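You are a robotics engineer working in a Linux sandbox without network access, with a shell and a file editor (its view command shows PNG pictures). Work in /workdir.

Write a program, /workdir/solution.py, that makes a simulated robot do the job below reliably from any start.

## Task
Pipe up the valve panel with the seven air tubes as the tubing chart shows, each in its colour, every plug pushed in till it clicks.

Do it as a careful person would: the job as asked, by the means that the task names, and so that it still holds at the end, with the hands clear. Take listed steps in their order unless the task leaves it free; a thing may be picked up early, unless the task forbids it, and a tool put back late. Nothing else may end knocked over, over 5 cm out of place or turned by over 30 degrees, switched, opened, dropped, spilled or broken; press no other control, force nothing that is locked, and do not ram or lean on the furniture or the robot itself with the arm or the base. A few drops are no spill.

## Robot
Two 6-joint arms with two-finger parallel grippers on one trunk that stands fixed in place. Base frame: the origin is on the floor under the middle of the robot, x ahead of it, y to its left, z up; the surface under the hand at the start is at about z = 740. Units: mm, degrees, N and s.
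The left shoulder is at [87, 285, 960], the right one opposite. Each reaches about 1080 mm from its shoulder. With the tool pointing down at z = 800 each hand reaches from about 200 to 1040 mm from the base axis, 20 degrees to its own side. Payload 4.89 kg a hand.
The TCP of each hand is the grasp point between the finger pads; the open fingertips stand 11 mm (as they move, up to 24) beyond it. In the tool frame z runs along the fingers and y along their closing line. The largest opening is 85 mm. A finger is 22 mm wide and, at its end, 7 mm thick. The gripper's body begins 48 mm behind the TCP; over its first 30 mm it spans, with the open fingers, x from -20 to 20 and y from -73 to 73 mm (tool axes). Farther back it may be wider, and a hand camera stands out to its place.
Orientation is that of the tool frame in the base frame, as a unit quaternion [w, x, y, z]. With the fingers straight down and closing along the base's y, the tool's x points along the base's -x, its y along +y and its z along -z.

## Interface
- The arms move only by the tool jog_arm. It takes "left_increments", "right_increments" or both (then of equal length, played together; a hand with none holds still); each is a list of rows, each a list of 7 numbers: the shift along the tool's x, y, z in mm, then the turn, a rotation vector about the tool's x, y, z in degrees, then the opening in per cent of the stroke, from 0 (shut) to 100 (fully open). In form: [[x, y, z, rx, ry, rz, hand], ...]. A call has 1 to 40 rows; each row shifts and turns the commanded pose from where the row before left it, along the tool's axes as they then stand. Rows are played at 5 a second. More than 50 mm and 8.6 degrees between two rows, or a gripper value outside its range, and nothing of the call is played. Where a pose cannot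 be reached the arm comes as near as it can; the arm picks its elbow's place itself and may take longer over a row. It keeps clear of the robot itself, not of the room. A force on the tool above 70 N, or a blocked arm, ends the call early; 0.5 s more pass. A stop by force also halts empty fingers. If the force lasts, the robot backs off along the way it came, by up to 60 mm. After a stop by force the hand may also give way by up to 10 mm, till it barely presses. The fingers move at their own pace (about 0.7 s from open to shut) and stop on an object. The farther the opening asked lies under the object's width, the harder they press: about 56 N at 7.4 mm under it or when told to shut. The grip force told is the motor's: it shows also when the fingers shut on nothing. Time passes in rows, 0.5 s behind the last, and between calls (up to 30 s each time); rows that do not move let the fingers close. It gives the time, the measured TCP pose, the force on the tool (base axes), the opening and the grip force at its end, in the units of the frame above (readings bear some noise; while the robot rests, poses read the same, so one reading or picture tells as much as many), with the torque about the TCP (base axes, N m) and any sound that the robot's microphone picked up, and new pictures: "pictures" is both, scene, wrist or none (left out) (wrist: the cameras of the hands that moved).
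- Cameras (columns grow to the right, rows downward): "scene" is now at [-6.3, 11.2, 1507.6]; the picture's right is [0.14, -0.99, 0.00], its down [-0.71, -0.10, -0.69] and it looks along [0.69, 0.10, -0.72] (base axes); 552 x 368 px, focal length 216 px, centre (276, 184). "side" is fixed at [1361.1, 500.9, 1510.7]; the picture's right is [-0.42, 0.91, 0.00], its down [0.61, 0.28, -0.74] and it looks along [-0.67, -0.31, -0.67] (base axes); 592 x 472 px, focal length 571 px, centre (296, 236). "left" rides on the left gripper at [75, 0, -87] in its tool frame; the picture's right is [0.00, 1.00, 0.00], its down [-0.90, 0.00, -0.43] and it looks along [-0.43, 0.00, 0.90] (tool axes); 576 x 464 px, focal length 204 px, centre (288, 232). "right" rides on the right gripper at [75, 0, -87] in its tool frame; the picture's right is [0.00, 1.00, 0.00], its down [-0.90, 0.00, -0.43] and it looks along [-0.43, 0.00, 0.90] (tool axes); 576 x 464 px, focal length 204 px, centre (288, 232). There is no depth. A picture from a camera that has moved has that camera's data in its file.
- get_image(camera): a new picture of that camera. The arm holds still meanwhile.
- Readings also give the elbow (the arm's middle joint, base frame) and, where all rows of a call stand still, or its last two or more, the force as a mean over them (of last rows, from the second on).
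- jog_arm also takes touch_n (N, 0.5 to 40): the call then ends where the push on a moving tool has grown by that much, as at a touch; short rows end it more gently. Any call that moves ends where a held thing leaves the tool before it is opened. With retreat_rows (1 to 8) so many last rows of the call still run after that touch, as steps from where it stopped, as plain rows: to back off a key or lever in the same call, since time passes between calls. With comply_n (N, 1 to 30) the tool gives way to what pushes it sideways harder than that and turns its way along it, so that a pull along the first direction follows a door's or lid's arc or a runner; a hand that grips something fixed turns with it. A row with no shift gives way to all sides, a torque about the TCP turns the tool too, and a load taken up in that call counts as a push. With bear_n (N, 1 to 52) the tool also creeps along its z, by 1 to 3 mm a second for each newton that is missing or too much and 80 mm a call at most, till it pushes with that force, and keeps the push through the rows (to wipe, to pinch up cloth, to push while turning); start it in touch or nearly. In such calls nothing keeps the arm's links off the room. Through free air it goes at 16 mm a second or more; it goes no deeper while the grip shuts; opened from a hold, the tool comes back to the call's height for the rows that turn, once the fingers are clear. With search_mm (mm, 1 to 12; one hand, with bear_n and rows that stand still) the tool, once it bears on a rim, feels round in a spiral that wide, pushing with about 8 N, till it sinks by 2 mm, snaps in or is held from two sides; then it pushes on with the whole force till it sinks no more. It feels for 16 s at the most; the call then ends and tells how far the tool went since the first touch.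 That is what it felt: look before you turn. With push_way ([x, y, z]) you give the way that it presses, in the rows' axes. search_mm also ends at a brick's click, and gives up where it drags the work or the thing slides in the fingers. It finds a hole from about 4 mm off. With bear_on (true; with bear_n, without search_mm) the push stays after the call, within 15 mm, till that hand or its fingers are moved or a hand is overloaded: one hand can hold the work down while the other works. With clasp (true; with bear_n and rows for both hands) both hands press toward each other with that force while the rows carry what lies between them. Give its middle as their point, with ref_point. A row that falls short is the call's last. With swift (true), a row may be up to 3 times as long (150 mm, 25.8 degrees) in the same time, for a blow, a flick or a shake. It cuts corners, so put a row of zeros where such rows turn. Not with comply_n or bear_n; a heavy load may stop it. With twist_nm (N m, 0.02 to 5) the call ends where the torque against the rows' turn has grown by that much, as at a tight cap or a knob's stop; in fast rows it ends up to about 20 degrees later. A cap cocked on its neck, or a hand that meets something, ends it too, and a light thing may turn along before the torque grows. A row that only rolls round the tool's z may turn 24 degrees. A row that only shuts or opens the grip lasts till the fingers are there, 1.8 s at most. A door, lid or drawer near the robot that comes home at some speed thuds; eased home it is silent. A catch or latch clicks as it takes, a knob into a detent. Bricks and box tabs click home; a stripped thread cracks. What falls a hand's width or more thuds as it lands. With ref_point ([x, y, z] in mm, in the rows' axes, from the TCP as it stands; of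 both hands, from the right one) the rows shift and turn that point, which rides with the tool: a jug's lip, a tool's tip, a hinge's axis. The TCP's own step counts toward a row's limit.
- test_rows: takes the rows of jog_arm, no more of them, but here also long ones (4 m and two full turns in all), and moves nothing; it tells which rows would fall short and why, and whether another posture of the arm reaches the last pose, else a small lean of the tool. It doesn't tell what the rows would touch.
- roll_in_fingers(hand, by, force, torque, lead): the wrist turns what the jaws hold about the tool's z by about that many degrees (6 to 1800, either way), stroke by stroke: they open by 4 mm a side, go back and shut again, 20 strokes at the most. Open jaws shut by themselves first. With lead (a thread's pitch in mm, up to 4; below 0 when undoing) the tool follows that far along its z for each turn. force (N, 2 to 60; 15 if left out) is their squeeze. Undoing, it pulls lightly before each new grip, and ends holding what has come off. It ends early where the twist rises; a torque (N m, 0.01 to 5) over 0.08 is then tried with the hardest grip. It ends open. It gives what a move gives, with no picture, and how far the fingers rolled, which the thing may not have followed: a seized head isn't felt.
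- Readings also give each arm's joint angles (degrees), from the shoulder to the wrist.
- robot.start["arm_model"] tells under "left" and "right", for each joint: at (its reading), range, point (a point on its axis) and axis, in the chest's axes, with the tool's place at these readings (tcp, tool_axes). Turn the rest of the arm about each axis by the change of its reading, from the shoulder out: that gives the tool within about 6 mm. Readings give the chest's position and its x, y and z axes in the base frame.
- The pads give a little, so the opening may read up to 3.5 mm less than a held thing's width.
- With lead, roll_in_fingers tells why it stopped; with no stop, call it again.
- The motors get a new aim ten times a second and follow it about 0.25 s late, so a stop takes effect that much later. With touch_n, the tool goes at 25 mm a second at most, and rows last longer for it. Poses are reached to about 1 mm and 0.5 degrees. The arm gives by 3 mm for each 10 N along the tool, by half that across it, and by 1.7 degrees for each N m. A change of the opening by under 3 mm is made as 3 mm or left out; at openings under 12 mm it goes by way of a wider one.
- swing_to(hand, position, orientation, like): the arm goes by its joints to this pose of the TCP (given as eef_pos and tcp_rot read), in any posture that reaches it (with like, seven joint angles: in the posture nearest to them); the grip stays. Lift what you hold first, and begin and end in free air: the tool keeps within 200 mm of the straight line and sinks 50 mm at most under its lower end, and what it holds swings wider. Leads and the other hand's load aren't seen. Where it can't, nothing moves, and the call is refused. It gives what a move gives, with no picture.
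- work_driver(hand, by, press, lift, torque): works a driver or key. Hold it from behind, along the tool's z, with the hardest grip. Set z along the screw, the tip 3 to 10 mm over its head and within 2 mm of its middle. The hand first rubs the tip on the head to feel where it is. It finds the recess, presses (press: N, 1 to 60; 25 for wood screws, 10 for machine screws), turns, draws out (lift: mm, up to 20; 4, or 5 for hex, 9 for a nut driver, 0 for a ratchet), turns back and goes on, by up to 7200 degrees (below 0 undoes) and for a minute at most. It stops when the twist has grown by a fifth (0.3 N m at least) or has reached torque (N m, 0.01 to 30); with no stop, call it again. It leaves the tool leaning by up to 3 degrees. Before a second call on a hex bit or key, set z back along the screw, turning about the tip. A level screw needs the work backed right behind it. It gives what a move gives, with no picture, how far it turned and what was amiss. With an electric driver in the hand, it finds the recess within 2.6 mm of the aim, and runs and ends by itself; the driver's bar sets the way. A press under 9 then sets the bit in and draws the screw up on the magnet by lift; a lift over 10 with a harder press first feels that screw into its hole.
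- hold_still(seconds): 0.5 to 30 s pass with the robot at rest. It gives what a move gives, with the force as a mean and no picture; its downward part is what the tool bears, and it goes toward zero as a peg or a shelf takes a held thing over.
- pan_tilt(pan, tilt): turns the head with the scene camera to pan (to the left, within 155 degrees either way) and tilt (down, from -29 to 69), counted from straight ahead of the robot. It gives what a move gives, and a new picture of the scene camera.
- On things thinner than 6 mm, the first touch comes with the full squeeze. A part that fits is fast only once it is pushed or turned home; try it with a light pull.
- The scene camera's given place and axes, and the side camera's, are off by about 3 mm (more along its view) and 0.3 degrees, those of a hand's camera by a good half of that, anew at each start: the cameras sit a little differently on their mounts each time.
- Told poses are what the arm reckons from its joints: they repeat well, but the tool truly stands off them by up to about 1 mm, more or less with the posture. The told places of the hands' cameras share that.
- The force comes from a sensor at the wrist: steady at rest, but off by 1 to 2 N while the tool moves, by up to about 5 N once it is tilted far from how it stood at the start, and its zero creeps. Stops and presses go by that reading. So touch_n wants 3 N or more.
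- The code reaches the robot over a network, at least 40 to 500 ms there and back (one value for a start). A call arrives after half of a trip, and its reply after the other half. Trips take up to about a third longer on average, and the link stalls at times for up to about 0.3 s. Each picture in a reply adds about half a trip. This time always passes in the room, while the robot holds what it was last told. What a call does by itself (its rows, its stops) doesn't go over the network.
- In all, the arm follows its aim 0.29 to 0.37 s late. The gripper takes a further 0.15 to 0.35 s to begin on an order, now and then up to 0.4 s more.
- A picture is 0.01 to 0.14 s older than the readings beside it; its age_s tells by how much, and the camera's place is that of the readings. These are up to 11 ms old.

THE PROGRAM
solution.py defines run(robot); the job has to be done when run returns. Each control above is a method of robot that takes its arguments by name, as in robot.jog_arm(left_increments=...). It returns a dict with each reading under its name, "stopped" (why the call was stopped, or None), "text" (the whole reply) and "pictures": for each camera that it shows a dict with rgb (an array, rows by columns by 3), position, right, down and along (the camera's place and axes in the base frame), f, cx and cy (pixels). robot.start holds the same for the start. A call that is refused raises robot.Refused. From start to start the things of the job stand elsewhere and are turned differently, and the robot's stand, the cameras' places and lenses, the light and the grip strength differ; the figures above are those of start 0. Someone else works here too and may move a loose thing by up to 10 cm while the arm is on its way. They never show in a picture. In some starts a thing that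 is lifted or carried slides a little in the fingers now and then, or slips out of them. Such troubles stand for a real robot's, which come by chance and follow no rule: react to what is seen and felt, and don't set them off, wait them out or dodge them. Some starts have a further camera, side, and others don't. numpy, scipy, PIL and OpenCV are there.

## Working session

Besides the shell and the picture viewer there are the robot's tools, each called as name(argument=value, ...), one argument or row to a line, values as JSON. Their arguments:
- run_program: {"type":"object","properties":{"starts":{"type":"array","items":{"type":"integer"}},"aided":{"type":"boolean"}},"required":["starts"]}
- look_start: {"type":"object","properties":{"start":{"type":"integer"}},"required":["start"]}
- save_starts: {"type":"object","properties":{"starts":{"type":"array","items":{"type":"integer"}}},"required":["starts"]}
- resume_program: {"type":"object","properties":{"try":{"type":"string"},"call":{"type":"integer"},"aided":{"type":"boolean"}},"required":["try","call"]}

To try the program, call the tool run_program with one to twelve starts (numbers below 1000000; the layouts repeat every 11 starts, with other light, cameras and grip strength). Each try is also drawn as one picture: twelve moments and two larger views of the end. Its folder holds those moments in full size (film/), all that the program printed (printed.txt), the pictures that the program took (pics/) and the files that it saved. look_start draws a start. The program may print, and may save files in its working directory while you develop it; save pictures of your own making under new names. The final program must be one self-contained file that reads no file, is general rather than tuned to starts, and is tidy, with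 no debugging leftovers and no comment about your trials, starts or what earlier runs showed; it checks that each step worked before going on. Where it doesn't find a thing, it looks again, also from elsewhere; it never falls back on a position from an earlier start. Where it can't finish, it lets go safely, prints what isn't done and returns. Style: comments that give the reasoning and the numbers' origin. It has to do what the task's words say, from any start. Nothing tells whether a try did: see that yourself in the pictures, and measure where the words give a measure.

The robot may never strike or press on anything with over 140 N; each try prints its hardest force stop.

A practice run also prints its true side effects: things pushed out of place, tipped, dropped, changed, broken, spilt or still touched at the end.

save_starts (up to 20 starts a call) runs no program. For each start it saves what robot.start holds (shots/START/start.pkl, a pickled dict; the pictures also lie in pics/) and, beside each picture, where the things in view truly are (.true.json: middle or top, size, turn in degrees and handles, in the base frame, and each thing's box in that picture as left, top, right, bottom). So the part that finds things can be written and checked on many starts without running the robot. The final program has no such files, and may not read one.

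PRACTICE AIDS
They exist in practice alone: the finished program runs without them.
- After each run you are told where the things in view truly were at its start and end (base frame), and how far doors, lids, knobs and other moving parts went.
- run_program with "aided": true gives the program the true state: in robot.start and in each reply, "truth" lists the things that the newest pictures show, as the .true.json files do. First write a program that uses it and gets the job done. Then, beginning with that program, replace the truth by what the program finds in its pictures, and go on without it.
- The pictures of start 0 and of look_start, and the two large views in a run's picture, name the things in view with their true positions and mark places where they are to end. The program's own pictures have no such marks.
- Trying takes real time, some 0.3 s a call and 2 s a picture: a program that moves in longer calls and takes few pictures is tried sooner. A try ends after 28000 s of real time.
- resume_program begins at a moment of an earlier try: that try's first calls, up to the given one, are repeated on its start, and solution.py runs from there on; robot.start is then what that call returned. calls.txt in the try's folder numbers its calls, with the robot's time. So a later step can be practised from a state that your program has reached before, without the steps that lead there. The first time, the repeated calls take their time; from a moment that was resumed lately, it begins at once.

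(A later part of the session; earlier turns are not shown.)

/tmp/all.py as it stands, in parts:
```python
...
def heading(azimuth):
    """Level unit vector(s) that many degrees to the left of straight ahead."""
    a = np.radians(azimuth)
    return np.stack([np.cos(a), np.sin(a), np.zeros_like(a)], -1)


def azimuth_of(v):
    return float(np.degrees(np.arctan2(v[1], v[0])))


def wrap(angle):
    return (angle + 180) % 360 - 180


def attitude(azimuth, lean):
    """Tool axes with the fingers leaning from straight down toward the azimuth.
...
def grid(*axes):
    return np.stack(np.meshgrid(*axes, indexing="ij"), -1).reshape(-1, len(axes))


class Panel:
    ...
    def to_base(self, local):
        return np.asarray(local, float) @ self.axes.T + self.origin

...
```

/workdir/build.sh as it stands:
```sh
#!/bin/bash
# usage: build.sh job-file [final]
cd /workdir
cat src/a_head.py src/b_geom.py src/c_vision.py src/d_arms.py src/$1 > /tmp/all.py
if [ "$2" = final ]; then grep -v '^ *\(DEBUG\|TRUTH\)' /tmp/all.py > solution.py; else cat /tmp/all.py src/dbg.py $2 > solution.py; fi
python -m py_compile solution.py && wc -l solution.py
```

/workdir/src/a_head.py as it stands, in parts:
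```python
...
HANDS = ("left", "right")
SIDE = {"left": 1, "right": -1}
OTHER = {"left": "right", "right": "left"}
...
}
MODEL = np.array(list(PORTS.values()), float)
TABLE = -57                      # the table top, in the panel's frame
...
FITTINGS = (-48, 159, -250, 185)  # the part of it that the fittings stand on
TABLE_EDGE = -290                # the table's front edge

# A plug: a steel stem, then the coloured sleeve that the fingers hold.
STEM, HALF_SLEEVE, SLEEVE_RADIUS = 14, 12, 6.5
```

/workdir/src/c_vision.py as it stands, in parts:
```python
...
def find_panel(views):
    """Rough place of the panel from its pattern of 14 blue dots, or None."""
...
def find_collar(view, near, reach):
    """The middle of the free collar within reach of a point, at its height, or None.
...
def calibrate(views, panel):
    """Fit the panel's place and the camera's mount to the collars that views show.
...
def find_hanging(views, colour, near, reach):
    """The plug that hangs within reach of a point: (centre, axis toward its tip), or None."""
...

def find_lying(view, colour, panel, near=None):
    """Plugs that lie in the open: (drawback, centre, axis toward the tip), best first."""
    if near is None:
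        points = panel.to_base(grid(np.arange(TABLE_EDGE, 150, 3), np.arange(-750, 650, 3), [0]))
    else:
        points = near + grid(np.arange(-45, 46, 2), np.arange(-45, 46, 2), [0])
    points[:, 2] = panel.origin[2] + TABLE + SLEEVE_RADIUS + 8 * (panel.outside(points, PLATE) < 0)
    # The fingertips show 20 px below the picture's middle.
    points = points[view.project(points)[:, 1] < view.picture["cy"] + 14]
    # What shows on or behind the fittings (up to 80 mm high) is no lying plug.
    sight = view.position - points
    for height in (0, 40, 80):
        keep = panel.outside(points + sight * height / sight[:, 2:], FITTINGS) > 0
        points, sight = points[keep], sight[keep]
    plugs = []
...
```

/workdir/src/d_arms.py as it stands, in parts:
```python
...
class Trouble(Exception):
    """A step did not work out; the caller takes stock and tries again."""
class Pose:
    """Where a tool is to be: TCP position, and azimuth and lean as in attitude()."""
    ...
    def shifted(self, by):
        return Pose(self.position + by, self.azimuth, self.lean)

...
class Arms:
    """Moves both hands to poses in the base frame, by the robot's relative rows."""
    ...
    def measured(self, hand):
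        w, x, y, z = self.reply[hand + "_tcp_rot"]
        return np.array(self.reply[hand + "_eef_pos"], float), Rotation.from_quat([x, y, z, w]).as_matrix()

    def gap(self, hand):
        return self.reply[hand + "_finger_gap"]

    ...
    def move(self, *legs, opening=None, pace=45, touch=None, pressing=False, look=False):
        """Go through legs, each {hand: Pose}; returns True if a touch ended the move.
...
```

View /workdir/v/a.png

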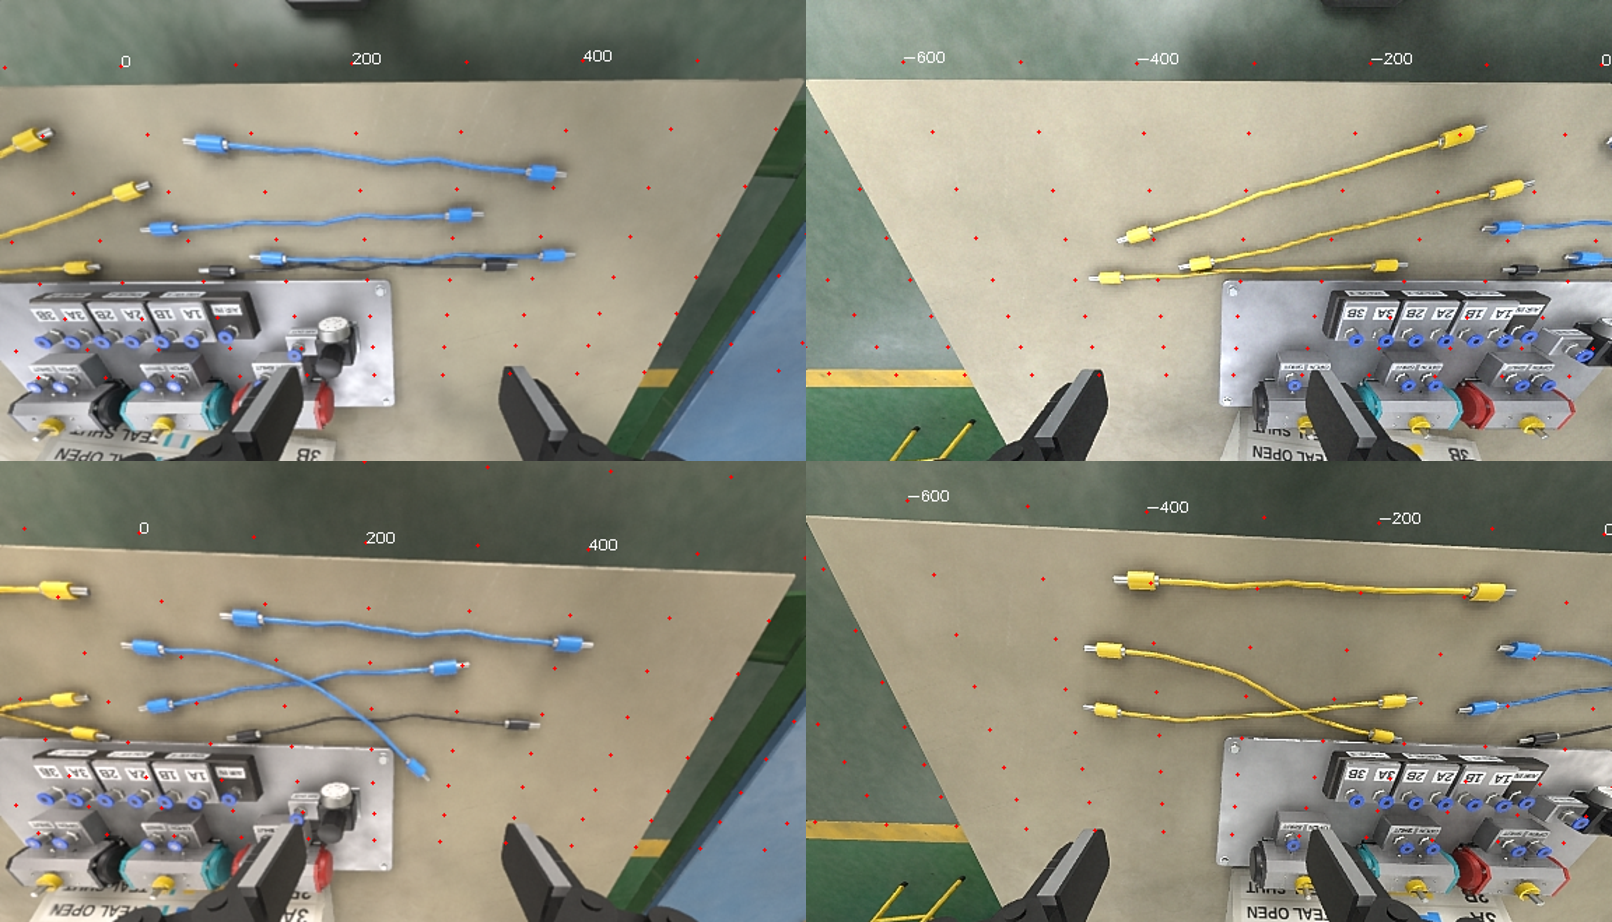

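```bash
cd /workdir && python - <<'E'
s=open('src/a_head.py').read()
s=s.replace("TABLE_EDGE = -290                # the table's front edge\n","BENCH = (-232, 150, -695, 595)   # the table top in front of the chart, less a rim\n")
s=s.replace('''MODEL = np.array''','''MODEL = np.array''')
open('src/a_head.py','w').write(s)
s=open('src/c_vision.py').read()
old=s[s.index("    if near is None:\n"):s.index("    points[:, 2] = panel.origin[2] + TABLE")]
new='''    points = panel.to_base(grid(np.arange(*BENCH[:2], 3), np.arange(*BENCH[2:], 3), [0]))
    points = points[np.linalg.norm((points - view.position)[:, :2], axis=1) < reach]
'''
s=s.replace(old,new).replace("def find_lying(view, colour, panel, near=None):","def find_lying(view, colour, panel, reach):")
open('src/c_vision.py','w').write(s)
E
cat > src/e_job.py <<'E'


# --------------------------------------------------------------------- job

# The tubing chart: colour, then (port, azimuth, lean) for the left and the right
# hand. A fitted tube stands as an arch 125 mm high, so the order works from the
# middle of the panel outward, and each hand leans away from the arches there are.
CHART = [
    ("yellow", ("TEAL SHUT", -60, 42), ("3B", 10, 35)),
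    ("blue", ("TEAL OPEN", -60, 42), ("3A", 0, 35)),
    ("blue", ("2A", -10, 35), ("BLACK OPEN", 55, 35)),
    ("yellow", ("2B", 0, 35), ("BLACK SHUT", 55, 35)),
    ("yellow", ("RED SHUT", -60, 33), ("1B", -3, 35)),
    ("blue", ("RED OPEN", -60, 33), ("1A", -3, 35)),
    ("black", ("AIR OUT", -85, 33), ("AIR IN", 0, 35)),
]

# Places in the panel's frame, as (x, y, z, azimuth, lean) for left and right.
CALIBRATION = [((60, 90, 110, 0, 10), (60, -190, 110, 0, 10)),
               ((40, 40, 80, -55, 30), (40, -150, 80, 55, 30)),
               ((10, 30, 60, -10, 30), (10, -170, 60, 10, 30)),
               ((60, 70, 90, -80, 15), (60, -190, 90, 80, 15))]
SURVEY = [((-100, 240, 190, 0, 5), (-100, -340, 190, 0, 5)),
          ((-100, 90, 190, -20, 0), (-100, -190, 190, 20, 0)),
          ((0, 380, 190, -30, 0), (0, -470, 190, 30, 0))]
STATION = (-150, -60, 55)        # where a hanging plug is taken: over the free table
CLEAR = 190                      # a TCP this high passes over the arches

FINGERTIP = 23.5                 # the nearly shut fingertips, beyond the TCP
PINCH = 12                       # where a plug's axis crosses the fingers' centre line
SLEEVE_DROP = 8                  # the sleeve's middle below that, so the fingers clear the collar
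TIP_DROP = SLEEVE_DROP + HALF_SLEEVE + STEM


def gripping(point, azimuth, lean):
    """The pose whose fingers cross a plug's axis at this point."""
    return Pose(point - PINCH * attitude(azimuth, lean)[:, 2], azimuth, lean)


class Job:
    def __init__(self, robot):
        self.arms = Arms(robot)
        self.panel = {}                        # as each hand's own camera and joints see it
        self.grip = {h: None for h in HANDS}   # "flat", "upright", "tube" or None
        self.missed = []                       # places where picking up came to nothing

    def local(self, hand, x, y, z, azimuth, lean):
        panel = self.panel[hand]
        return Pose(panel.to_base((x, y, z)), panel.yaw + azimuth, lean)

    def both(self, places):
        return {h: self.local(h, *place) for h, place in zip(HANDS, places)}

    def inward(self, hand, by=45):
        """An azimuth turned toward the other hand, which keeps the wrists apart."""
        return self.panel[hand].yaw - SIDE[hand] * by

    def has_sleeve(self, hand):
        """A 13 mm sleeve reads 12.7 between the shut pads, the bare tube 1.6."""
        return self.arms.opening[hand] == 0 and 11 < self.arms.gap(hand) < 14

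    def check_grips(self):
        for hand in HANDS:
            if self.grip[hand] in ("flat", "upright") and not self.has_sleeve(hand):
                raise Trouble("the plug slipped from the %s hand" % hand)

    def carry(self, *legs, **options):
        touched = self.arms.move(*legs, **options)
        self.check_grips()
        return touched

    # ---- finding the panel

    def locate(self):
        arms = self.arms
        rough = find_panel([arms.view(h) for h in HANDS])
        self.panel = {h: rough for h in HANDS}
        views = {h: [] for h in HANDS}
        for places in CALIBRATION:
            arms.move(self.both(places), look=True)
            for hand in HANDS:
                views[hand].append(arms.view(hand))
        for hand in HANDS:
            self.panel[hand], arms.mount[hand] = calibrate(views[hand], rough)

    # ---- taking a tube

    def pick_pose(self, hand, centre, axis):
        """Fingers straight down over a lying sleeve, the camera on the side of its tip."""
        bearing = azimuth_of(centre - (60, 420 * SIDE[hand], 0))
        azimuth = bearing + wrap(azimuth_of(-axis) - bearing)
        return Pose(centre + (FINGERTIP - SLEEVE_RADIUS) * Z, azimuth, 0), abs(azimuth - bearing)

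    def choose(self, colour):
        """Look over the table; returns the hand and the plug that is best to take."""
        for places in SURVEY:
            self.arms.move(self.both(places), look=True)
            choices = []
            for hand in HANDS:
                view = self.arms.view(hand)
                for drawback, centre, axis in find_lying(view, colour, self.panel[hand], 420):
                    drawback += np.linalg.norm(centre - view.position) / 300
                    drawback += 2 * sum(np.linalg.norm(centre - place) < 20 for place in self.missed)
                    drawback += 3 * (self.pick_pose(hand, centre, axis)[1] > 150)
                    choices.append((drawback, hand, centre, axis))
            if choices:
                return min(choices, key=lambda choice: choice[0])[1:]
        raise Trouble("no %s plug to be seen" % colour)

    def pick(self, colour):
        """Lift a tube off the table by one plug."""
        arms = self.arms
        hand, centre, axis = self.choose(colour)
        panel = self.panel[hand]
        for _ in range(4):
            pose = self.pick_pose(hand, centre, axis)[0]
            over = pose.shifted((panel.origin[2] + CLEAR - pose.position[2]) * Z)
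            legs = [{hand: over}] if np.linalg.norm((arms.pose[hand].position - over.position)[:2]) > 20 else []
            arms.move(*legs, {hand: pose.shifted(80 * Z)}, opening={hand: 27}, look=True)
            plugs = find_lying(arms.view(hand), colour, panel, 220)
            self.missed.append(centre)
            if not plugs:
                raise Trouble("the plug is not where it seemed to be")
            before = centre, axis
            _, centre, axis = min(plugs, key=lambda plug: np.linalg.norm(plug[1] - centre) / 15 + plug[0])
            TRUTH(colour, centre + 7 * axis)
            if np.linalg.norm(centre - before[0]) < 12 and axis @ before[1] > 0.95:
                break
        pose = self.pick_pose(hand, centre, axis)[0]
        arms.move({hand: pose.shifted(18 * Z)}, pace=25)
        arms.move({hand: pose.shifted(-4 * Z)}, pace=3, touch=5, pressing=True)
        arms.move(opening={hand: 0})
        if not self.has_sleeve(hand):
            arms.move(opening={hand: 27})
            raise Trouble("the fingers did not shut on the sleeve alone")
        self.grip[hand], self.missed = "flat", []
        # Rising toward the far end peels the tube off the table without dragging it.
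        self.carry({hand: pose.shifted(200 * Z - 70 * axis)}, {hand: pose.shifted(385 * Z - 170 * axis)}, pace=35)

    def take_hanging(self, hand, colour, near, lean):
        """Take the plug that hangs near a point, so that it stands upright at that lean."""
        arms, views = self.arms, []
        for turn in (88, 45):
            azimuth = self.inward(hand, turn)
            self.carry({hand: Pose(near - 65 * heading(azimuth) + 85 * Z, azimuth, 25)}, opening={hand: 85}, look=True)
            views.append(arms.view(hand))
        DEBUG_SIDE(arms.robot)
        plug = find_hanging(views, colour, near, 60)
        if plug is None:
            raise Trouble("no hanging plug to be seen")
        centre, axis = plug
        TRUTH(colour, centre + 7 * axis)
        ahead = heading(azimuth)
        # Shutting rights a sideways tilt, but one along the fingers' plane stays: lean with it.
        tilt = np.degrees(np.arctan2(axis @ ahead, -axis[2]))
        pose = gripping(centre - SLEEVE_DROP * axis, azimuth, lean + tilt)
        self.carry({hand: pose.shifted(-40 * ahead)}, opening={hand: 45})
        self.carry({hand: pose}, pace=15)
        arms.move(opening={hand: 0}, look=True)
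        TRUTH_IN_HAND(arms, hand, colour, lean)
        if not self.has_sleeve(hand):
            arms.move(opening={hand: 45})
            self.carry({hand: pose.shifted(-60 * ahead)})
            raise Trouble("the fingers missed the hanging plug")
        self.grip[hand] = "upright"

    def take_tube(self, colour, leans):
        """From whatever the hands hold, come to hold both plugs upright."""
        arms = self.arms
        if not any(self.grip.values()):
            self.pick(colour)
        upper = next(h for h in HANDS if self.grip[h])
        lower = OTHER[upper]
        station = self.panel[lower].to_base(STATION)
        if self.grip[lower] is None:
            azimuth = self.inward(upper)
            # From a flat grip the far plug hangs 65 mm ahead of the TCP and 305 below.
            self.carry({upper: Pose(station - 65 * heading(azimuth) + 305 * Z, azimuth, 0)}, pace=35)
            self.take_hanging(lower, colour, station, leans[lower])
        if self.grip[upper] == "flat":
            # Trade heights. The flat plug comes to point down before it is let go,
            # since the tube keeps a bend that it is left with.
            beside = SIDE[upper] * heading(self.panel[upper].yaw + 90)
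            low, up = self.inward(lower), self.inward(upper)
            self.carry({lower: gripping(station + 110 * Z, low, leans[lower]),
                        upper: Pose(station + 170 * Z + 160 * beside, up, 35)},
                       {lower: gripping(station + 233 * Z, low, leans[lower]),
                        upper: Pose(station + 45 * beside - 17 * attitude(up, 80)[:, 2], up, 80)})
            DEBUG_SIDE(arms.robot)
            self.grip[upper] = None
            arms.move(opening={upper: 60})
            self.carry({upper: arms.pose[upper].shifted(-60 * heading(up))})
            self.take_hanging(upper, colour, station + 45 * beside, leans[upper])

    # ---- plugging in

    def plug_in(self, colour, ends):
        arms = self.arms
        home = {h: gripping(self.panel[h].port(port) + TIP_DROP * Z, self.panel[h].yaw + azimuth, lean)
                for h, (port, azimuth, lean) in ends.items()}
        # Come in low and across the new arch, so that no hand descends on an old one.
        way = heading(0.7 * azimuth_of(np.cross(home["left"].position - home["right"].position, Z)))
        self.carry({h: home[h].shifted(50 * Z - 130 * way) for h in HANDS})
        DEBUG_SIDE(arms.robot)
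        if self.carry({h: home[h].shifted(10 * Z - 15 * way) for h in HANDS},
                      {h: home[h].shifted(10 * Z) for h in HANDS}, pace=5, touch=12, look=True):
            raise Trouble("something is in the way of the ports")
        DEBUG_SIDE(arms.robot)
        for hand in HANDS:
            port = self.panel[hand].port(ends[hand][0])
            collar = find_collar(arms.view(hand), port, 4)
            DEBUG("collar", hand, None if collar is None else (collar - port) @ attitude(home[hand].azimuth, 0))
            TRUTH_IN_HAND(arms, hand, colour, ends[hand][2], port)
        seekers = {h: self.holes(h, home[h]) for h in HANDS}
        found = {h: next(seekers[h], None) for h in HANDS}
        for hand in HANDS:
            while found[hand] and not self.push(hand, found[hand]):
                found[hand] = next(seekers[hand], None)
            if not found[hand]:
                raise Trouble("the plug does not go into " + ends[hand][0])

    def holes(self, hand, home):
        """Feel round the port; yields each pose at which the stem stands in a hole."""
        arms = self.arms
        ahead, beside = heading(home.azimuth), heading(home.azimuth + 90)
        for a, b in [(0, 0), (2.5, 0), (-2.5, 0), (5, 0), (-5, 0), (0, 2.5), (0, -2.5), (7.5, 0), (-7.5, 0)]:
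            pose = home.shifted(a * ahead + b * beside)
            now = arms.pose[hand]
            if (a, b) != (0, 0):
                self.carry({hand: now.shifted((home.position[2] + 4 - now.position[2]) * Z)}, {hand: pose.shifted(4 * Z)}, pace=10)
            self.carry({hand: pose.shifted(-10 * Z)}, pace=5, pressing=True)
            depth = home.position[2] - arms.measured(hand)[0][2]
            DEBUG("probe", hand, a, b, "depth", depth)
            if depth > 3.5:
                yield pose

    def push(self, hand, pose):
        """Push a plug home from the mouth of its hole; True if it clicked."""
        for force in (30, 42):
            self.carry({hand: pose.shifted(-50 * Z)}, pace=5, touch=force, pressing=True)
            DEBUG("push", hand, force, "depth", pose.position[2] - self.arms.measured(hand)[0][2], self.arms.sounds)
            if "snap" in self.arms.sounds:
                return True
        return False

    def withdraw(self):
        """Open a little and draw both hands out along their fingers, the way that hooks nothing."""
        arms = self.arms
        self.grip = {h: None for h in HANDS}
        arms.move(opening={h: 22 for h in HANDS})
        goal = {}
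        for hand in HANDS:
            pose = arms.pose[hand]
            rise = self.panel[hand].origin[2] + CLEAR - pose.position[2]
            goal[hand] = pose.shifted(pose.axes[:, 2] * max(rise, 0) / pose.axes[2, 2])
        if arms.move(goal, pace=5, touch=8):
            raise Trouble("a hand is caught on a tube")
        DEBUG_SIDE(arms.robot)


def run(robot):
    job = Job(robot)
    job.locate()
    for colour, *ends in CHART:
        DEBUG("=====", colour, ends)
        ends = dict(zip(HANDS, ends))
        try:
            job.take_tube(colour, {h: ends[h][2] for h in HANDS})
            job.plug_in(colour, ends)
            job.withdraw()
        except Trouble as trouble:
            print("stopped at", colour, ends["left"][0], trouble)
            return
    print("done")
E
cat > src/dbg.py <<'E'


np.set_printoptions(precision=1, suppress=True, linewidth=190)
import pickle, sys, traceback
LOG = []
OUT = open('debug.txt', 'w')
def DEBUG(*a): print('     ', *[round(float(x), 2) if isinstance(x, (float, np.floating)) else x for x in a], file=OUT, flush=True)
def DEBUG_MOVE(arms, hands, paths):
    r = arms.reply
    f = sys._getframe(2)
    if f.f_code.co_name == 'carry': f = f.f_back
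    tag = f'{f.f_code.co_name}:{f.f_lineno}'
    for h in hands:
        p = np.array(r[h + '_eef_pos'])
        print(f'#{len(LOG)} {r["time"]} {tag} {h[0].upper()}', p, 'err', (p - paths[h][-1].position).round(1), 'az %.0f ln %.1f' % (arms.pose[h].azimuth, arms.pose[h].lean),
              'F', r[h + '_contact_force'], 'gap', r[h + '_finger_gap'], arms.sounds, (r['stopped'] or '').replace('the force on the tool changed by as much as was asked', 'TOUCH')[:90], file=OUT, flush=True)
def truth_near(colour, near):
    for o in LOG[::-1][:3]:
        L = [t for t in o.get('truth', []) if t['name'] == colour + ' tube plug']
        if L:
            t = min(L, key=lambda t: np.linalg.norm(t['centre'] - near))
            return t if np.linalg.norm(t['centre'] - near) < 40 else None
def TRUTH(colour, near):
    t = truth_near(colour, near)
    if t: DEBUG('   truth', t['centre'], 'tilt', t['tilt'], 'truth-est', (t['centre'] - near).round(1))
def TRUTH_IN_HAND(arms, hand, colour, lean, port=None):
    p, R = arms.measured(hand); ax = R @ [np.sin(np.radians(lean)), 0, np.cos(np.radians(lean))]
    near = p + PINCH * R[:, 2] + (SLEEVE_DROP + 7) * ax
    t = truth_near(colour, near)
    if t:
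        e = t['centre'] - near
        DEBUG('   inhand', hand, 'ahead/side/down', np.array([e @ np.cross(ax, R[:, 1]), e @ R[:, 1], e @ ax]), 'tilt', t['tilt'], 'expected tilt', np.degrees(np.arccos(min(1, -ax[2]))), '' if port is None else t['centre'] - port)
class Spy:
    def __init__(s, r): s._r = r; s.start = r.start; s.Refused = r.Refused
    def __getattr__(s, k):
        f = getattr(s._r, k)
        def g(**kw):
            o = f(**kw); LOG.append(o); return o
        return g
def DEBUG_SIDE(robot):
    if 'side' in robot.start['pictures']: robot.get_image(camera='side')
_run = run
def run(robot):
    try: _run(Spy(robot))
    finally: pickle.dump([robot.start] + LOG, open('log.pkl', 'wb'))
E
./build.sh e_job.py; for s in 0 1 2 3 4 5 6 7 8 9 10; do echo -n "$s:"; ls shots/$s/pics | grep -c side.png; done; df -h /workdir | tail -1; free -g | head -2
```

```text
785 solution.py
0:1
1:1
2:1
3:1
4:1
5:1
6:1
7:1
8:1
9:1
10:1
/dev/vda        252G  2.0G   80G   3% /
               total        used        free      shared  buff/cache   available
Mem:               3           0           3           0           0           3
```

run_program(
  starts=[1,2,9],
  aided=true,
)

```text
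start 1: the program crashed; ended at 89 s after 35 calls; force stops 0; side effects: air line yellow e a is still touched; air line yellow e b is still touched; picture: runs/011_start1/film.png
truly, at the start (base frame, mm): black air tube middle [673.0, 137.0, 743.0]; black tube plug middle [673.0, 304.0, 746.0], turned -93.0 degrees; black tube plug middle [673.0, -30.0, 746.0], turned -24.0 degrees; blue air tube middle [640.0, 191.0, 743.0]; blue tube plug middle [648.0, 358.0, 746.0], turned -156.0 degrees; blue tube plug middle [632.0, 24.0, 746.0], turned -16.0 degrees; yellow air tube middle [674.0, -300.0, 743.0]; yellow tube plug middle [631.0, -139.0, 746.0], turned 5.0 degrees; yellow tube plug middle [723.0, -460.0, 746.0], turned -155.0 degrees; blue air tube middle [587.0, 164.0, 743.0]; blue tube plug middle [590.0, 331.0, 746.0], turned -154.0 degrees; blue tube plug middle [584.0, -3.0, 746.0], turned -15.0 degrees; yellow air tube middle [595.0, -214.0, 743.0]; yellow tube plug middle [626.0, -50.0, 746.0], turned -24.0 degrees; yellow tube plug middle [564.0, -378.0, 746.0], turned -179.0 degrees; blue air tube middle [553.0, 196.0, 743.0]
truly, at the end (base frame, mm): black air tube middle [673.0, 137.0, 743.0]; black tube plug middle [673.0, 304.0, 746.0], turned -93.0 degrees; black tube plug middle [673.0, -30.0, 746.0], turned -24.0 degrees; blue air tube middle [640.0, 191.0, 743.0]; blue tube plug middle [648.0, 358.0, 746.0], turned -156.0 degrees; blue tube plug middle [632.0, 24.0, 746.0], turned -16.0 degrees; yellow air tube middle [674.0, -300.0, 743.0]; yellow tube plug middle [631.0, -139.0, 746.0], turned 5.0 degrees; yellow tube plug middle [723.0, -460.0, 746.0], turned -155.0 degrees; blue air tube middle [587.0, 164.0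, 743.0]; blue tube plug middle [590.0, 331.0, 746.0], turned -154.0 degrees; blue tube plug middle [584.0, -3.0, 746.0], turned -15.0 degrees; yellow air tube middle [783.0, -149.0, 899.0]; yellow tube plug middle [807.0, -88.0, 814.0], turned -150.0 degrees; yellow tube plug middle [739.0, -173.0, 812.0], turned -108.0 degrees; blue air tube middle [553.0, 196.0, 743.0]
Traceback (most recent call last):
  File "solution.py", line 784, in run
    try: _run(Spy(robot))
         ~~~~^^^^^^^^^^^^
  File "solution.py", line 735, in run
    job.plug_in(colour, ends)
    ~~~~~~~~~~~^^^^^^^^^^^^^^
  File "solution.py", line 683, in plug_in
    while found[hand] and not self.push(hand, found[hand]):
                              ~~~~~~~~~^^^^^^^^^^^^^^^^^^^
  File "solution.py", line 706, in push
    self.carry({hand: pose.shifted(-50 * Z)}, pace=5, touch=force, pressing=True)
    ~~~~~~~~~~^^^^^^^^^^^^^^^^^^^^^^^^^^^^^^^^^^^^^^^^^^^^^^^^^^^^^^^^^^^^^^^^^^^
  File "solution.py", line 534, in carry
    touched = self.arms.move(*legs, **options)
  File "solution.py", line 414, in move
    self.play(paths, touch, look)
    ~~~~~~~~~^^^^^^^^^^^^^^^^^^^^
  File "solution.py", line 437, in play
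    self.reply = self.robot.jog_arm(**{k: v[first:first + 40] for k, v in rows.items()}, **options)
                 ~~~~~~~~~~~~~~~~~~^^^^^^^^^^^^^^^^^^^^^^^^^^^^^^^^^^^^^^^^^^^^^^^^^^^^^^^^^^^^^^^^
  File "solution.py", line 778, in g
    o = f(**kw); LOG.append(o); return o
Refused: 42 is not a number from 0.5 to 40

start 2: the program crashed; ended at 101 s after 37 calls; force stops 0; side effects: air line yellow g a is still touched; air line yellow g b is still touched; picture: runs/011_start2/film.png
truly, at the start (base frame, mm): black air tube middle [670.0, 137.0, 743.0]; black tube plug middle [668.0, 304.0, 746.0], turned -150.0 degrees; black tube plug middle [671.0, -30.0, 746.0], turned -149.0 degrees; blue air tube middle [617.0, 90.0, 743.0]; blue tube plug middle [612.0, 257.0, 746.0], turned -151.0 degrees; blue tube plug middle [624.0, -77.0, 746.0], turned -12.0 degrees; yellow air tube middle [675.0, -347.0, 743.0]; yellow tube plug middle [666.0, -181.0, 746.0], turned -5.0 degrees; yellow tube plug middle [683.0, -514.0, 746.0], turned -151.0 degrees; blue air tube middle [659.0, 200.0, 743.0]; blue tube plug middle [657.0, 367.0, 746.0], turned -165.0 degrees; blue tube plug middle [656.0, 33.0, 746.0], turned -7.0 degrees; yellow air tube middle [628.0, -245.0, 743.0]; yellow tube plug middle [584.0, -84.0, 746.0], turned 4.0 degrees; yellow tube plug middle [666.0, -407.0, 746.0], turned -127.0 degrees; blue air tube middle [559.0, 168.0, 743.0]
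truly, at the end (base frame, mm): black air tube middle [670.0, 137.0, 743.0]; black tube plug middle [668.0, 304.0, 746.0], turned -150.0 degrees; black tube plug middle [671.0, -30.0, 746.0], turned -149.0 degrees; blue air tube middle [617.0, 90.0, 743.0]; blue tube plug middle [612.0, 257.0, 746.0], turned -151.0 degrees; blue tube plug middle [624.0, -77.0, 746.0], turned -12.0 degrees; yellow air tube middle [675.0, -347.0, 743.0]; yellow tube plug middle [666.0, -181.0, 746.0], turned -5.0 degrees; yellow tube plug middle [683.0, -514.0, 746.0], turned -151.0 degrees; blue air tube middle [659.0, 200.0, 743.0]; blue tube plug middle [657.0, 367.0, 746.0], turned -165.0 degrees; blue tube plug middle [656.0, 33.0, 746.0], turned -7.0 degrees; yellow air tube middle [628.0, -245.0, 743.0]; yellow tube plug middle [584.0, -84.0, 746.0], turned 4.0 degrees; yellow tube plug middle [666.0, -407.0, 746.0], turned -127.0 degrees; blue air tube middle [559.0, 168.0, 743.0]
Traceback (most recent call last):
  File "solution.py", line 784, in run
    try: _run(Spy(robot))
         ~~~~^^^^^^^^^^^^
  File "solution.py", line 735, in run
    job.plug_in(colour, ends)
    ~~~~~~~~~~~^^^^^^^^^^^^^^
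  File "solution.py", line 683, in plug_in
    while found[hand] and not self.push(hand, found[hand]):
                              ~~~~~~~~~^^^^^^^^^^^^^^^^^^^
  File "solution.py", line 706, in push
    self.carry({hand: pose.shifted(-50 * Z)}, pace=5, touch=force, pressing=True)
    ~~~~~~~~~~^^^^^^^^^^^^^^^^^^^^^^^^^^^^^^^^^^^^^^^^^^^^^^^^^^^^^^^^^^^^^^^^^^^
  File "solution.py", line 534, in carry
    touched = self.arms.move(*legs, **options)
  File "solution.py", line 414, in move
    self.play(paths, touch, look)
    ~~~~~~~~~^^^^^^^^^^^^^^^^^^^^
  File "solution.py", line 437, in play
    self.reply = self.robot.jog_arm(**{k: v[first:first + 40] for k, v in rows.items()}, **options)
                 ~~~~~~~~~~~~~~~~~~^^^^^^^^^^^^^^^^^^^^^^^^^^^^^^^^^^^^^^^^^^^^^^^^^^^^^^^^^^^^^^^^
  File "solution.py", line 778, in g
    o = f(**kw); LOG.append(o); return o
Refused: 42 is not a number from 0.5 to 40

start 9: the program ran to its end; ended at 53 s after 19 calls; force stops 0; side effects: air line yellow g b is still touched; picture: runs/011_start9/film.png
truly, at the start (base frame, mm): black air tube middle [752.0, 309.0, 743.0]; black tube plug middle [750.0, 476.0, 746.0], turned -33.0 degrees; black tube plug middle [774.0, 144.0, 746.0], turned -93.0 degrees; blue air tube middle [721.0, 223.0, 747.0]; blue tube plug middle [814.0, 358.0, 746.0], turned 137.0 degrees; blue tube plug middle [680.0, 65.0, 746.0], turned -4.0 degrees; yellow air tube middle [756.0, -201.0, 745.0]; yellow tube plug middle [736.0, -35.0, 746.0], turned -18.0 degrees; yellow tube plug middle [757.0, -366.0, 746.0], turned -170.0 degrees; blue air tube middle [712.0, 219.0, 743.0]; blue tube plug middle [690.0, 384.0, 746.0], turned -60.0 degrees; blue tube plug middle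 [741.0, 54.0, 746.0], turned -16.0 degrees; yellow air tube middle [732.0, -193.0, 743.0]; yellow tube plug middle [778.0, -34.0, 746.0], turned -12.0 degrees; yellow tube plug middle [696.0, -355.0, 746.0], turned -176.0 degrees; blue air tube middle [658.0, 340.0, 743.0]
truly, at the end (base frame, mm): black air tube middle [752.0, 309.0, 743.0]; black tube plug middle [750.0, 476.0, 746.0], turned -33.0 degrees; black tube plug middle [774.0, 144.0, 746.0], turned -93.0 degrees; blue air tube middle [721.0, 223.0, 747.0]; blue tube plug middle [680.0, 65.0, 746.0], turned -4.0 degrees; yellow air tube middle [756.0, -201.0, 745.0]; yellow tube plug middle [736.0, -35.0, 746.0], turned -18.0 degrees; yellow tube plug middle [757.0, -366.0, 746.0], turned -170.0 degrees; blue air tube middle [712.0, 219.0, 743.0]; blue tube plug middle [690.0, 384.0, 746.0], turned -60.0 degrees; blue tube plug middle [741.0, 54.0, 746.0], turned -16.0 degrees; yellow air tube middle [732.0, -193.0, 743.0]; yellow tube plug middle [778.0, -34.0, 746.0], turned -12.0 degrees; yellow tube plug middle [696.0, -355.0, 746.0], turned -176.0 degrees; blue air tube middle [658.0, 340.0, 743.0]; blue tube plug middle [665.0, 507.0, 746.0], turned -156.0 degrees
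stopped at yellow TEAL SHUT the fingers missed the hanging plug
```

```bash
cd /workdir; cat runs/011_start1/debug.txt | cut -c1-170; tail -22 runs/011_start9/debug.txt | cut -c1-170;  tail -42 runs/011_start2/debug.txt | grep -v '^#' | cut -c1-170
```

```text
      coarse 0.85 [736.  -4. 797.] 1.0
#1 3.3 locate:546 L [794.4  88.  907.3] err [-0.   1.   0.3] az 1 ln 9.9 F [-0.1, 0.4, -0.4] gap 85.3  
#1 3.3 locate:546 R [ 799.4 -192.6  907. ] err [0.1 0.3 0. ] az 1 ln 9.9 F [-0.9, 0.6, -0.4] gap 85.3  
#2 6.8 locate:546 L [774.6  36.7 876.3] err [-0.7  0.  -0.7] az -54 ln 30.0 F [0.5, 0.9, 0.1] gap 85.3  
#2 6.8 locate:546 R [ 778.3 -152.7  876.8] err [-0.3  0.6 -0.2] az 56 ln 30.1 F [-0.1, 1.0, 1.3] gap 85.3  
#3 9.9 locate:546 L [745.6  26.1 856.8] err [ 0.1 -0.1 -0.2] az -9 ln 30.0 F [0.9, 0.4, -1.1] gap 85.3  
#3 9.9 locate:546 R [ 748.8 -174.   856.8] err [-0.2 -0.2 -0.2] az 11 ln 30.0 F [-0.6, 1.9, 0.7] gap 85.3  
#4 14.1 locate:546 L [794.9  67.7 887.4] err [0.1 0.7 0.4] az -79 ln 15.0 F [-0.1, 0.4, -0.6] gap 85.3  
#4 14.1 locate:546 R [ 799.2 -192.4  887. ] err [-0.1  0.5  0. ] az 81 ln 15.0 F [-0.2, 0.4, 1.0] gap 85.3  
      calib [10, 10, 8, 10] [737.6  -4.6 796.6  -0.2   1.3   0.3  -0.7  -0.1   0.    0. ] 0.07
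      calib [12, 10, 9, 10] [737.1  -3.6 797.5   0.1   0.   -0.3   1.6  -0.   -0.2  -0.1] 0.06
      ===== yellow [('TEAL SHUT', -60, 42), ('3B', 10, 35)]
#5 18.9 choose:563 L [638.1 235.8 986.8] err [-0.2  0.1  0.2] az -0 ln 5.1 F [0.4, -0.2, -1.0] gap 85.3  
#5 18.9 choose:563 R [ 637.3 -343.7  987.4] err [-0.7  0.1 -0.1] az 0 ln 5.0 F [0.6, 0.6, 0.3] gap 85.3  
      lying yellow 0.8 [ 631.3 -149.3  746.1] 103.67 0.99 0.1 0.07 False 0.49
      lying yellow 0.72 [624.8 -57.7 746.1] 76.75 0.55 0.0 0.0 False 0.28
      lying yellow 0.67 [ 673.2 -113.7  746.1] 81.46 0.74 0.0 0.44 True 4.6
      lying yellow 0.86 [ 630.7 -143.7  747. ] 96.0 0.95 0.0 0.14 False 0.71
      lying yellow 0.81 [ 671.6 -109.6  747. ] 82.69 0.91 0.0 0.41 True 4.35
      lying yellow 0.76 [624. -58. 747.] 78.34 1.0 0.25 0.0 False 0.24
      lying yellow 0.61 [ 565. -372.  747.] -101.21 0.95 0.0 0.0 False 0.39
      lying yellow 0.58 [ 653.2 -229.7  747. ] 94.77 1.0 0.12 0.0 False 0.42
      lying yellow 0.57 [ 721.5 -453.6  747. ] -74.77 0.58 0.0 0.0 False 0.43
      lying yellow 0.51 [ 670.9 -428.9  747. ] -72.64 0.66 0.0 0.0 False 0.49
      lying yellow 0.48 [ 654.5 -266.7  747. ] -92.77 1.0 0.95 0.05 False 1.41
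#6 24.4 pick:585 R [ 565.  -371.8  843.7] err [-0.   0.2 -0.3] az 79 ln 0.0 F [0.2, 0.7, 1.3] gap 27.3  
      lying yellow 1.0 [ 720.6 -453.1  747. ] -75.0 1.0 0.0 0.06 False 0.26
      lying yellow 0.92 [ 669.8 -427.6  747. ] -75.0 1.0 0.0 0.0 False 0.08
      lying yellow 0.75 [ 565.4 -372.1  747. ] -103.7 0.88 0.0 0.0 False 0.25
         truth [564.0, -378.0, 746.0] tilt 90 truth-est [ 0.2  0.9 -1. ]
#7 26.3 pick:596 R [ 565.2 -371.7  782.4] err [-0.2  0.4  0.4] az 76 ln 0.0 F [0.1, 0.5, 0.4] gap 27.3  
#8 28.8 pick:597 R [ 565.7 -371.6  763.3] err [0.3 0.5 3.3] az 76 ln 0.0 F [0.1, 0.6, 1.7] gap 27.3  stopped in row 8 (right hand): TOUCH; the commanded pose now lies on 
#9 30.5 pick:598 R [ 565.8 -371.9  763.8] err [ 0.1 -0.3  0.5] az 76 ln 0.1 F [0.5, 0.2, 2.0] gap 12.7  
#10 35.4 pick:604 R [ 606.1 -206.1 1148.1] err [ 0.4  0.8 -0.9] az 76 ln 0.0 F [-0.2, -0.3, 0.4] gap 12.7  
#11 37.7 take_tube:644 R [ 542.4 -110.1 1155.5] err [ 0.8  0.2 -1.1] az 45 ln -0.1 F [-0.2, -0.3, 0.0] gap 12.7  
#12 42.4 take_hanging:611 L [585.7   0.4 936.4] err [ 0.3 -0.4 -0.2] az -88 ln 25.0 F [0.4, 0.8, -0.2] gap 85.3  
#13 45.2 take_hanging:611 L [541.4 -17.5 936.7] err [-0.2  0.6  0.1] az -45 ln 25.0 F [1.1, 0.5, -0.9] gap 85.3  
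      hanging 0.91 [590.  -68.4 849.8] [  3.5 -16.6 -54.7] [np.float64(0.6909986166186071), np.float64(0.7497597936890364)]
         truth [591.0, -66.0, 847.0] tilt 2 truth-est [0.6 4.4 3.9]
#15 48.2 take_hanging:623 L [554.4 -30.3 864.6] err [0.2 0.3 0.6] az -45 ln 56.6 F [1.1, 1.0, -0.4] gap 45.2  
#16 50.1 take_hanging:624 L [582.6 -59.3 863.6] err [ 0.2 -0.4 -0.4] az -45 ln 56.6 F [0.9, 1.0, -1.0] gap 45.2  
#17 52.0 take_hanging:625 L [582.6 -59.4 863.6] err [ 0.1 -0.3 -0.3] az -45 ln 56.6 F [0.7, 1.1, -0.9] gap 12.7  
         inhand left ahead/side/down [-1.9  1.3 -5.2] tilt 1 expected tilt 14.58 
#18 56.4 take_tube:651 L [ 581.9  -57.8 1093.4] err [ 0.1  0.7 -0.1] az -45 ln 42.1 F [1.2, 1.0, -1.5] gap 12.7  
#18 56.4 take_tube:651 R [ 575.9 -120.9  854.1] err [ 0.1  0.2 -0.4] az 45 ln 80.0 F [0.3, 2.2, 2.5] gap 12.7  
#20 58.5 take_tube:657 R [ 575.9 -120.9  854.2] err [ 0.1  0.1 -0.1] az 45 ln 80.1 F [0.3, 2.1, 2.6] gap 59.5  
#21 59.8 take_tube:658 R [ 533.7 -163.1  854.4] err [0.2 0.4 0.1] az 45 ln 80.1 F [0.5, 2.1, 1.6] gap 59.5  
#22 63.5 take_hanging:611 R [ 586.  -174.4  936.2] err [ 0.5 -0.2 -0.4] az 88 ln 25.0 F [-0.6, 0.8, 0.8] gap 85.3  
#23 66.3 take_hanging:611 R [ 541.6 -155.7  936. ] err [-0.1 -0.4 -0.6] az 45 ln 25.0 F [0.0, 0.7, 0.9] gap 85.3  
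      hanging 0.86 [ 587.1 -114.   847.8] [ -0.4  14.4 -55.5] [np.float64(0.9525811205159146), np.float64(0.8376244930660808)]
         truth [587.0, -113.0, 843.0] tilt 10 truth-est [-0.  -0.7  1.9]
#25 68.7 take_hanging:623 R [ 553.2 -150.2  864.5] err [0.3 0.2 0.5] az 45 ln 45.1 F [-0.3, 1.7, 1.3] gap 45.2  
#26 70.4 take_hanging:624 R [ 580.9 -121.9  864. ] err [-0.2  0.2 -0. ] az 45 ln 45.0 F [-0.5, 2.0, 1.1] gap 45.2  
#27 72.8 take_hanging:625 R [ 580.8 -121.9  864. ] err [-0.2  0.1 -0. ] az 45 ln 45.0 F [-0.5, 2.1, 1.0] gap 12.7  
         inhand right ahead/side/down [ 0.6 -0.3 -1.2] tilt 6 expected tilt 9.85 
#28 75.4 plug_in:669 L [687.6 -24.  887.9] err [ 0.4 -0.3  0.4] az -60 ln 42.0 F [0.6, 0.5, -0.6] gap 12.7  
#28 75.4 plug_in:669 R [ 614.6 -116.2  891.4] err [0.1 0.4 0.1] az 10 ln 35.1 F [-0.6, 1.7, 0.6] gap 12.7  
#30 82.3 plug_in:671 L [803.3 -83.5 847.6] err [-0.1 -1.6  0.1] az -60 ln 42.0 F [0.3, 0.8, -0.6] gap 12.7  
#30 82.3 plug_in:671 R [ 731.1 -176.2  852. ] err [ 0.3 -1.4  0.7] az 10 ln 35.1 F [-0.7, 1.9, 0.5] gap 12.7  
      collar left [-0.1  0.   0. ]
         inhand left ahead/side/down [-2.3  1.  -5.3] tilt 14 expected tilt 0.04 [-0.4  0.8 34.4]
      collar right [-0.5 -0.2  0. ]
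         inhand right ahead/side/down [ 1.  -0.2 -1.8] tilt 4 expected tilt 0.32 [ 1.4 -1.4 31.5]
#32 84.8 holes:697 L [803.4 -83.2 832.5] err [-0.  -1.3  5. ] az -60 ln 42.0 F [0.5, -1.2, 8.1] gap 12.7  
      probe left 0 0 depth 4.98
#33 86.7 holes:697 R [ 731.4 -174.4  835.2] err [0.6 0.4 3.9] az 10 ln 35.0 F [0.8, 4.2, 6.2] gap 12.7  
      probe right 0 0 depth 6.15
#34 88.5 push:706 L [803.7 -83.1 832.5] err [ 0.3 -1.2 45. ] az -60 ln 42.0 F [0.1, 0.7, 1.7] gap 12.7  stopped in row 6 (left hand): TOUCH; the commanded pose now lies o
      push left 30 depth 4.98 
      lying yellow 0.91 [ 757.2 -360.9  747.8] -93.79 0.82 0.0 0.0 False 0.09
      lying yellow 0.85 [734.9 -39.9 747.8] 95.05 0.79 0.0 0.0 False 0.15
      lying yellow 0.83 [775.9 -37.1 747.8] 75.92 0.81 0.0 0.33 True 3.97
      lying yellow 0.77 [633.3   8.1 747.8] 89.14 1.0 0.22 0.0 False 0.23
      lying yellow 0.5 [ 747.2 -158.2  747.8] -114.4 1.0 0.99 0.11 False 1.72
#6 23.8 pick:585 R [ 636.4 -311.3  844.8] err [ 0. -0.  0.] az 92 ln 0.0 F [-0.3, -0.7, 0.8] gap 27.0  
      lying yellow 0.97 [ 757.  -359.5  747.8] -96.07 1.0 0.0 0.0 False 0.03
      lying yellow 0.96 [ 695.3 -348.   747.8] -91.43 1.0 0.0 0.0 False 0.04
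      lying yellow 0.9 [ 636.1 -311.4  747.8] -88.57 0.91 0.0 0.0 False 0.1
#7 25.4 pick:596 R [ 636.1 -311.2  782.9] err [0.  0.2 0.1] az 92 ln 0.0 F [-0.2, -0.1, 0.4] gap 27.0  
#8 27.9 pick:597 R [ 636.4 -311.2  764. ] err [0.3 0.2 3.2] az 91 ln 0.0 F [-0.5, 0.1, 1.0] gap 27.0  stopped in row 8 (right hand): TOUCH; the commanded pose now lies on
#9 29.5 pick:598 R [ 636.3 -311.2  764.5] err [-0.1  0.   0.5] az 92 ln 0.0 F [-1.6, -0.8, 2.1] gap 12.9  
#10 34.4 pick:604 R [ 633.  -140.6 1149.3] err [ 1.2  0.8 -0.5] az 91 ln 0.1 F [-0.2, -0.1, -0.4] gap 12.9  
#11 37.2 take_tube:644 R [ 641.4   -9.1 1155.6] err [ 0.6  0.5 -0.7] az 45 ln -0.0 F [-0.6, 0.0, -0.4] gap 12.9  
#12 41.7 take_hanging:611 L [684.5 102.  936.9] err [-0.2  0.6  0.6] az -88 ln 25.0 F [0.7, 0.8, 0.1] gap 85.1  
#13 44.4 take_hanging:611 L [640.8  82.7 937.2] err [-0.1  0.1  0.9] az -45 ln 25.0 F [0.9, 0.3, 0.2] gap 85.1  
      hanging 0.78 [683.8  37.2 852. ] [ -1.9  35.6 -44.8] [np.float64(1.0), np.float64(0.19986680375569504)]
#15 46.5 take_hanging:623 L [654.8  62.4 870.3] err [0.5 0.1 0.3] az -45 ln 11.3 F [0.3, 0.4, -0.3] gap 45.2  
#16 48.1 take_hanging:624 L [682.6  33.9 869.9] err [ 0.2 -0.  -0.1] az -45 ln 11.2 F [0.4, 0.6, -0.3] gap 45.2  
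#17 49.9 take_hanging:625 L [682.7  34.  869.9] err [ 0.2  0.1 -0.1] az -45 ln 11.1 F [0.2, 0.7, -0.5] gap 0.0  
#18 51.6 take_hanging:628 L [682.7  34.1 869.9] err [ 0.1  0.1 -0.1] az -45 ln 11.1 F [0.2, 0.7, -0.3] gap 44.5  
#19 53.0 take_hanging:629 L [639.9  77.  869.9] err [-0.3  0.5 -0.1] az -45 ln 11.4 F [0.5, -0.3, -0.5] gap 44.5  
      lying yellow 0.83 [ 665.2 -185.6  747.5] 88.56 0.81 0.0 0.21 True 3.53
      lying yellow 0.75 [585.7 -91.7 747.5] 106.43 1.0 0.17 0.0 False 0.25
      lying yellow 0.71 [ 663.1 -400.1  747.5] -80.44 0.89 0.0 0.21 False 1.14
      lying yellow 0.96 [ 682.1 -506.   747.5] -87.64 1.0 0.0 0.0 False 0.04
      lying yellow 0.92 [ 631.5 -466.9  747.5] -72.81 0.91 0.0 0.0 False 0.08
      hanging 0.9 [ 584.8 -117.9  850.4] [  3.  -14.8 -55.3] [np.float64(0.5680374897760743), np.float64(0.649166527056992)]
      hanging 0.88 [ 586.5 -162.3  841.5] [  5.3  25.1 -51.2] [np.float64(1.0), np.float64(0.8932171513991662)]
      collar left [-0.5 -0.5  0. ]
      collar right [0.3 0.1 0. ]
      probe left 0 0 depth 3.23
      probe left 2.5 0 depth 3.73
      probe right 0 0 depth 5.88
      push left 30 depth 4.13 
```

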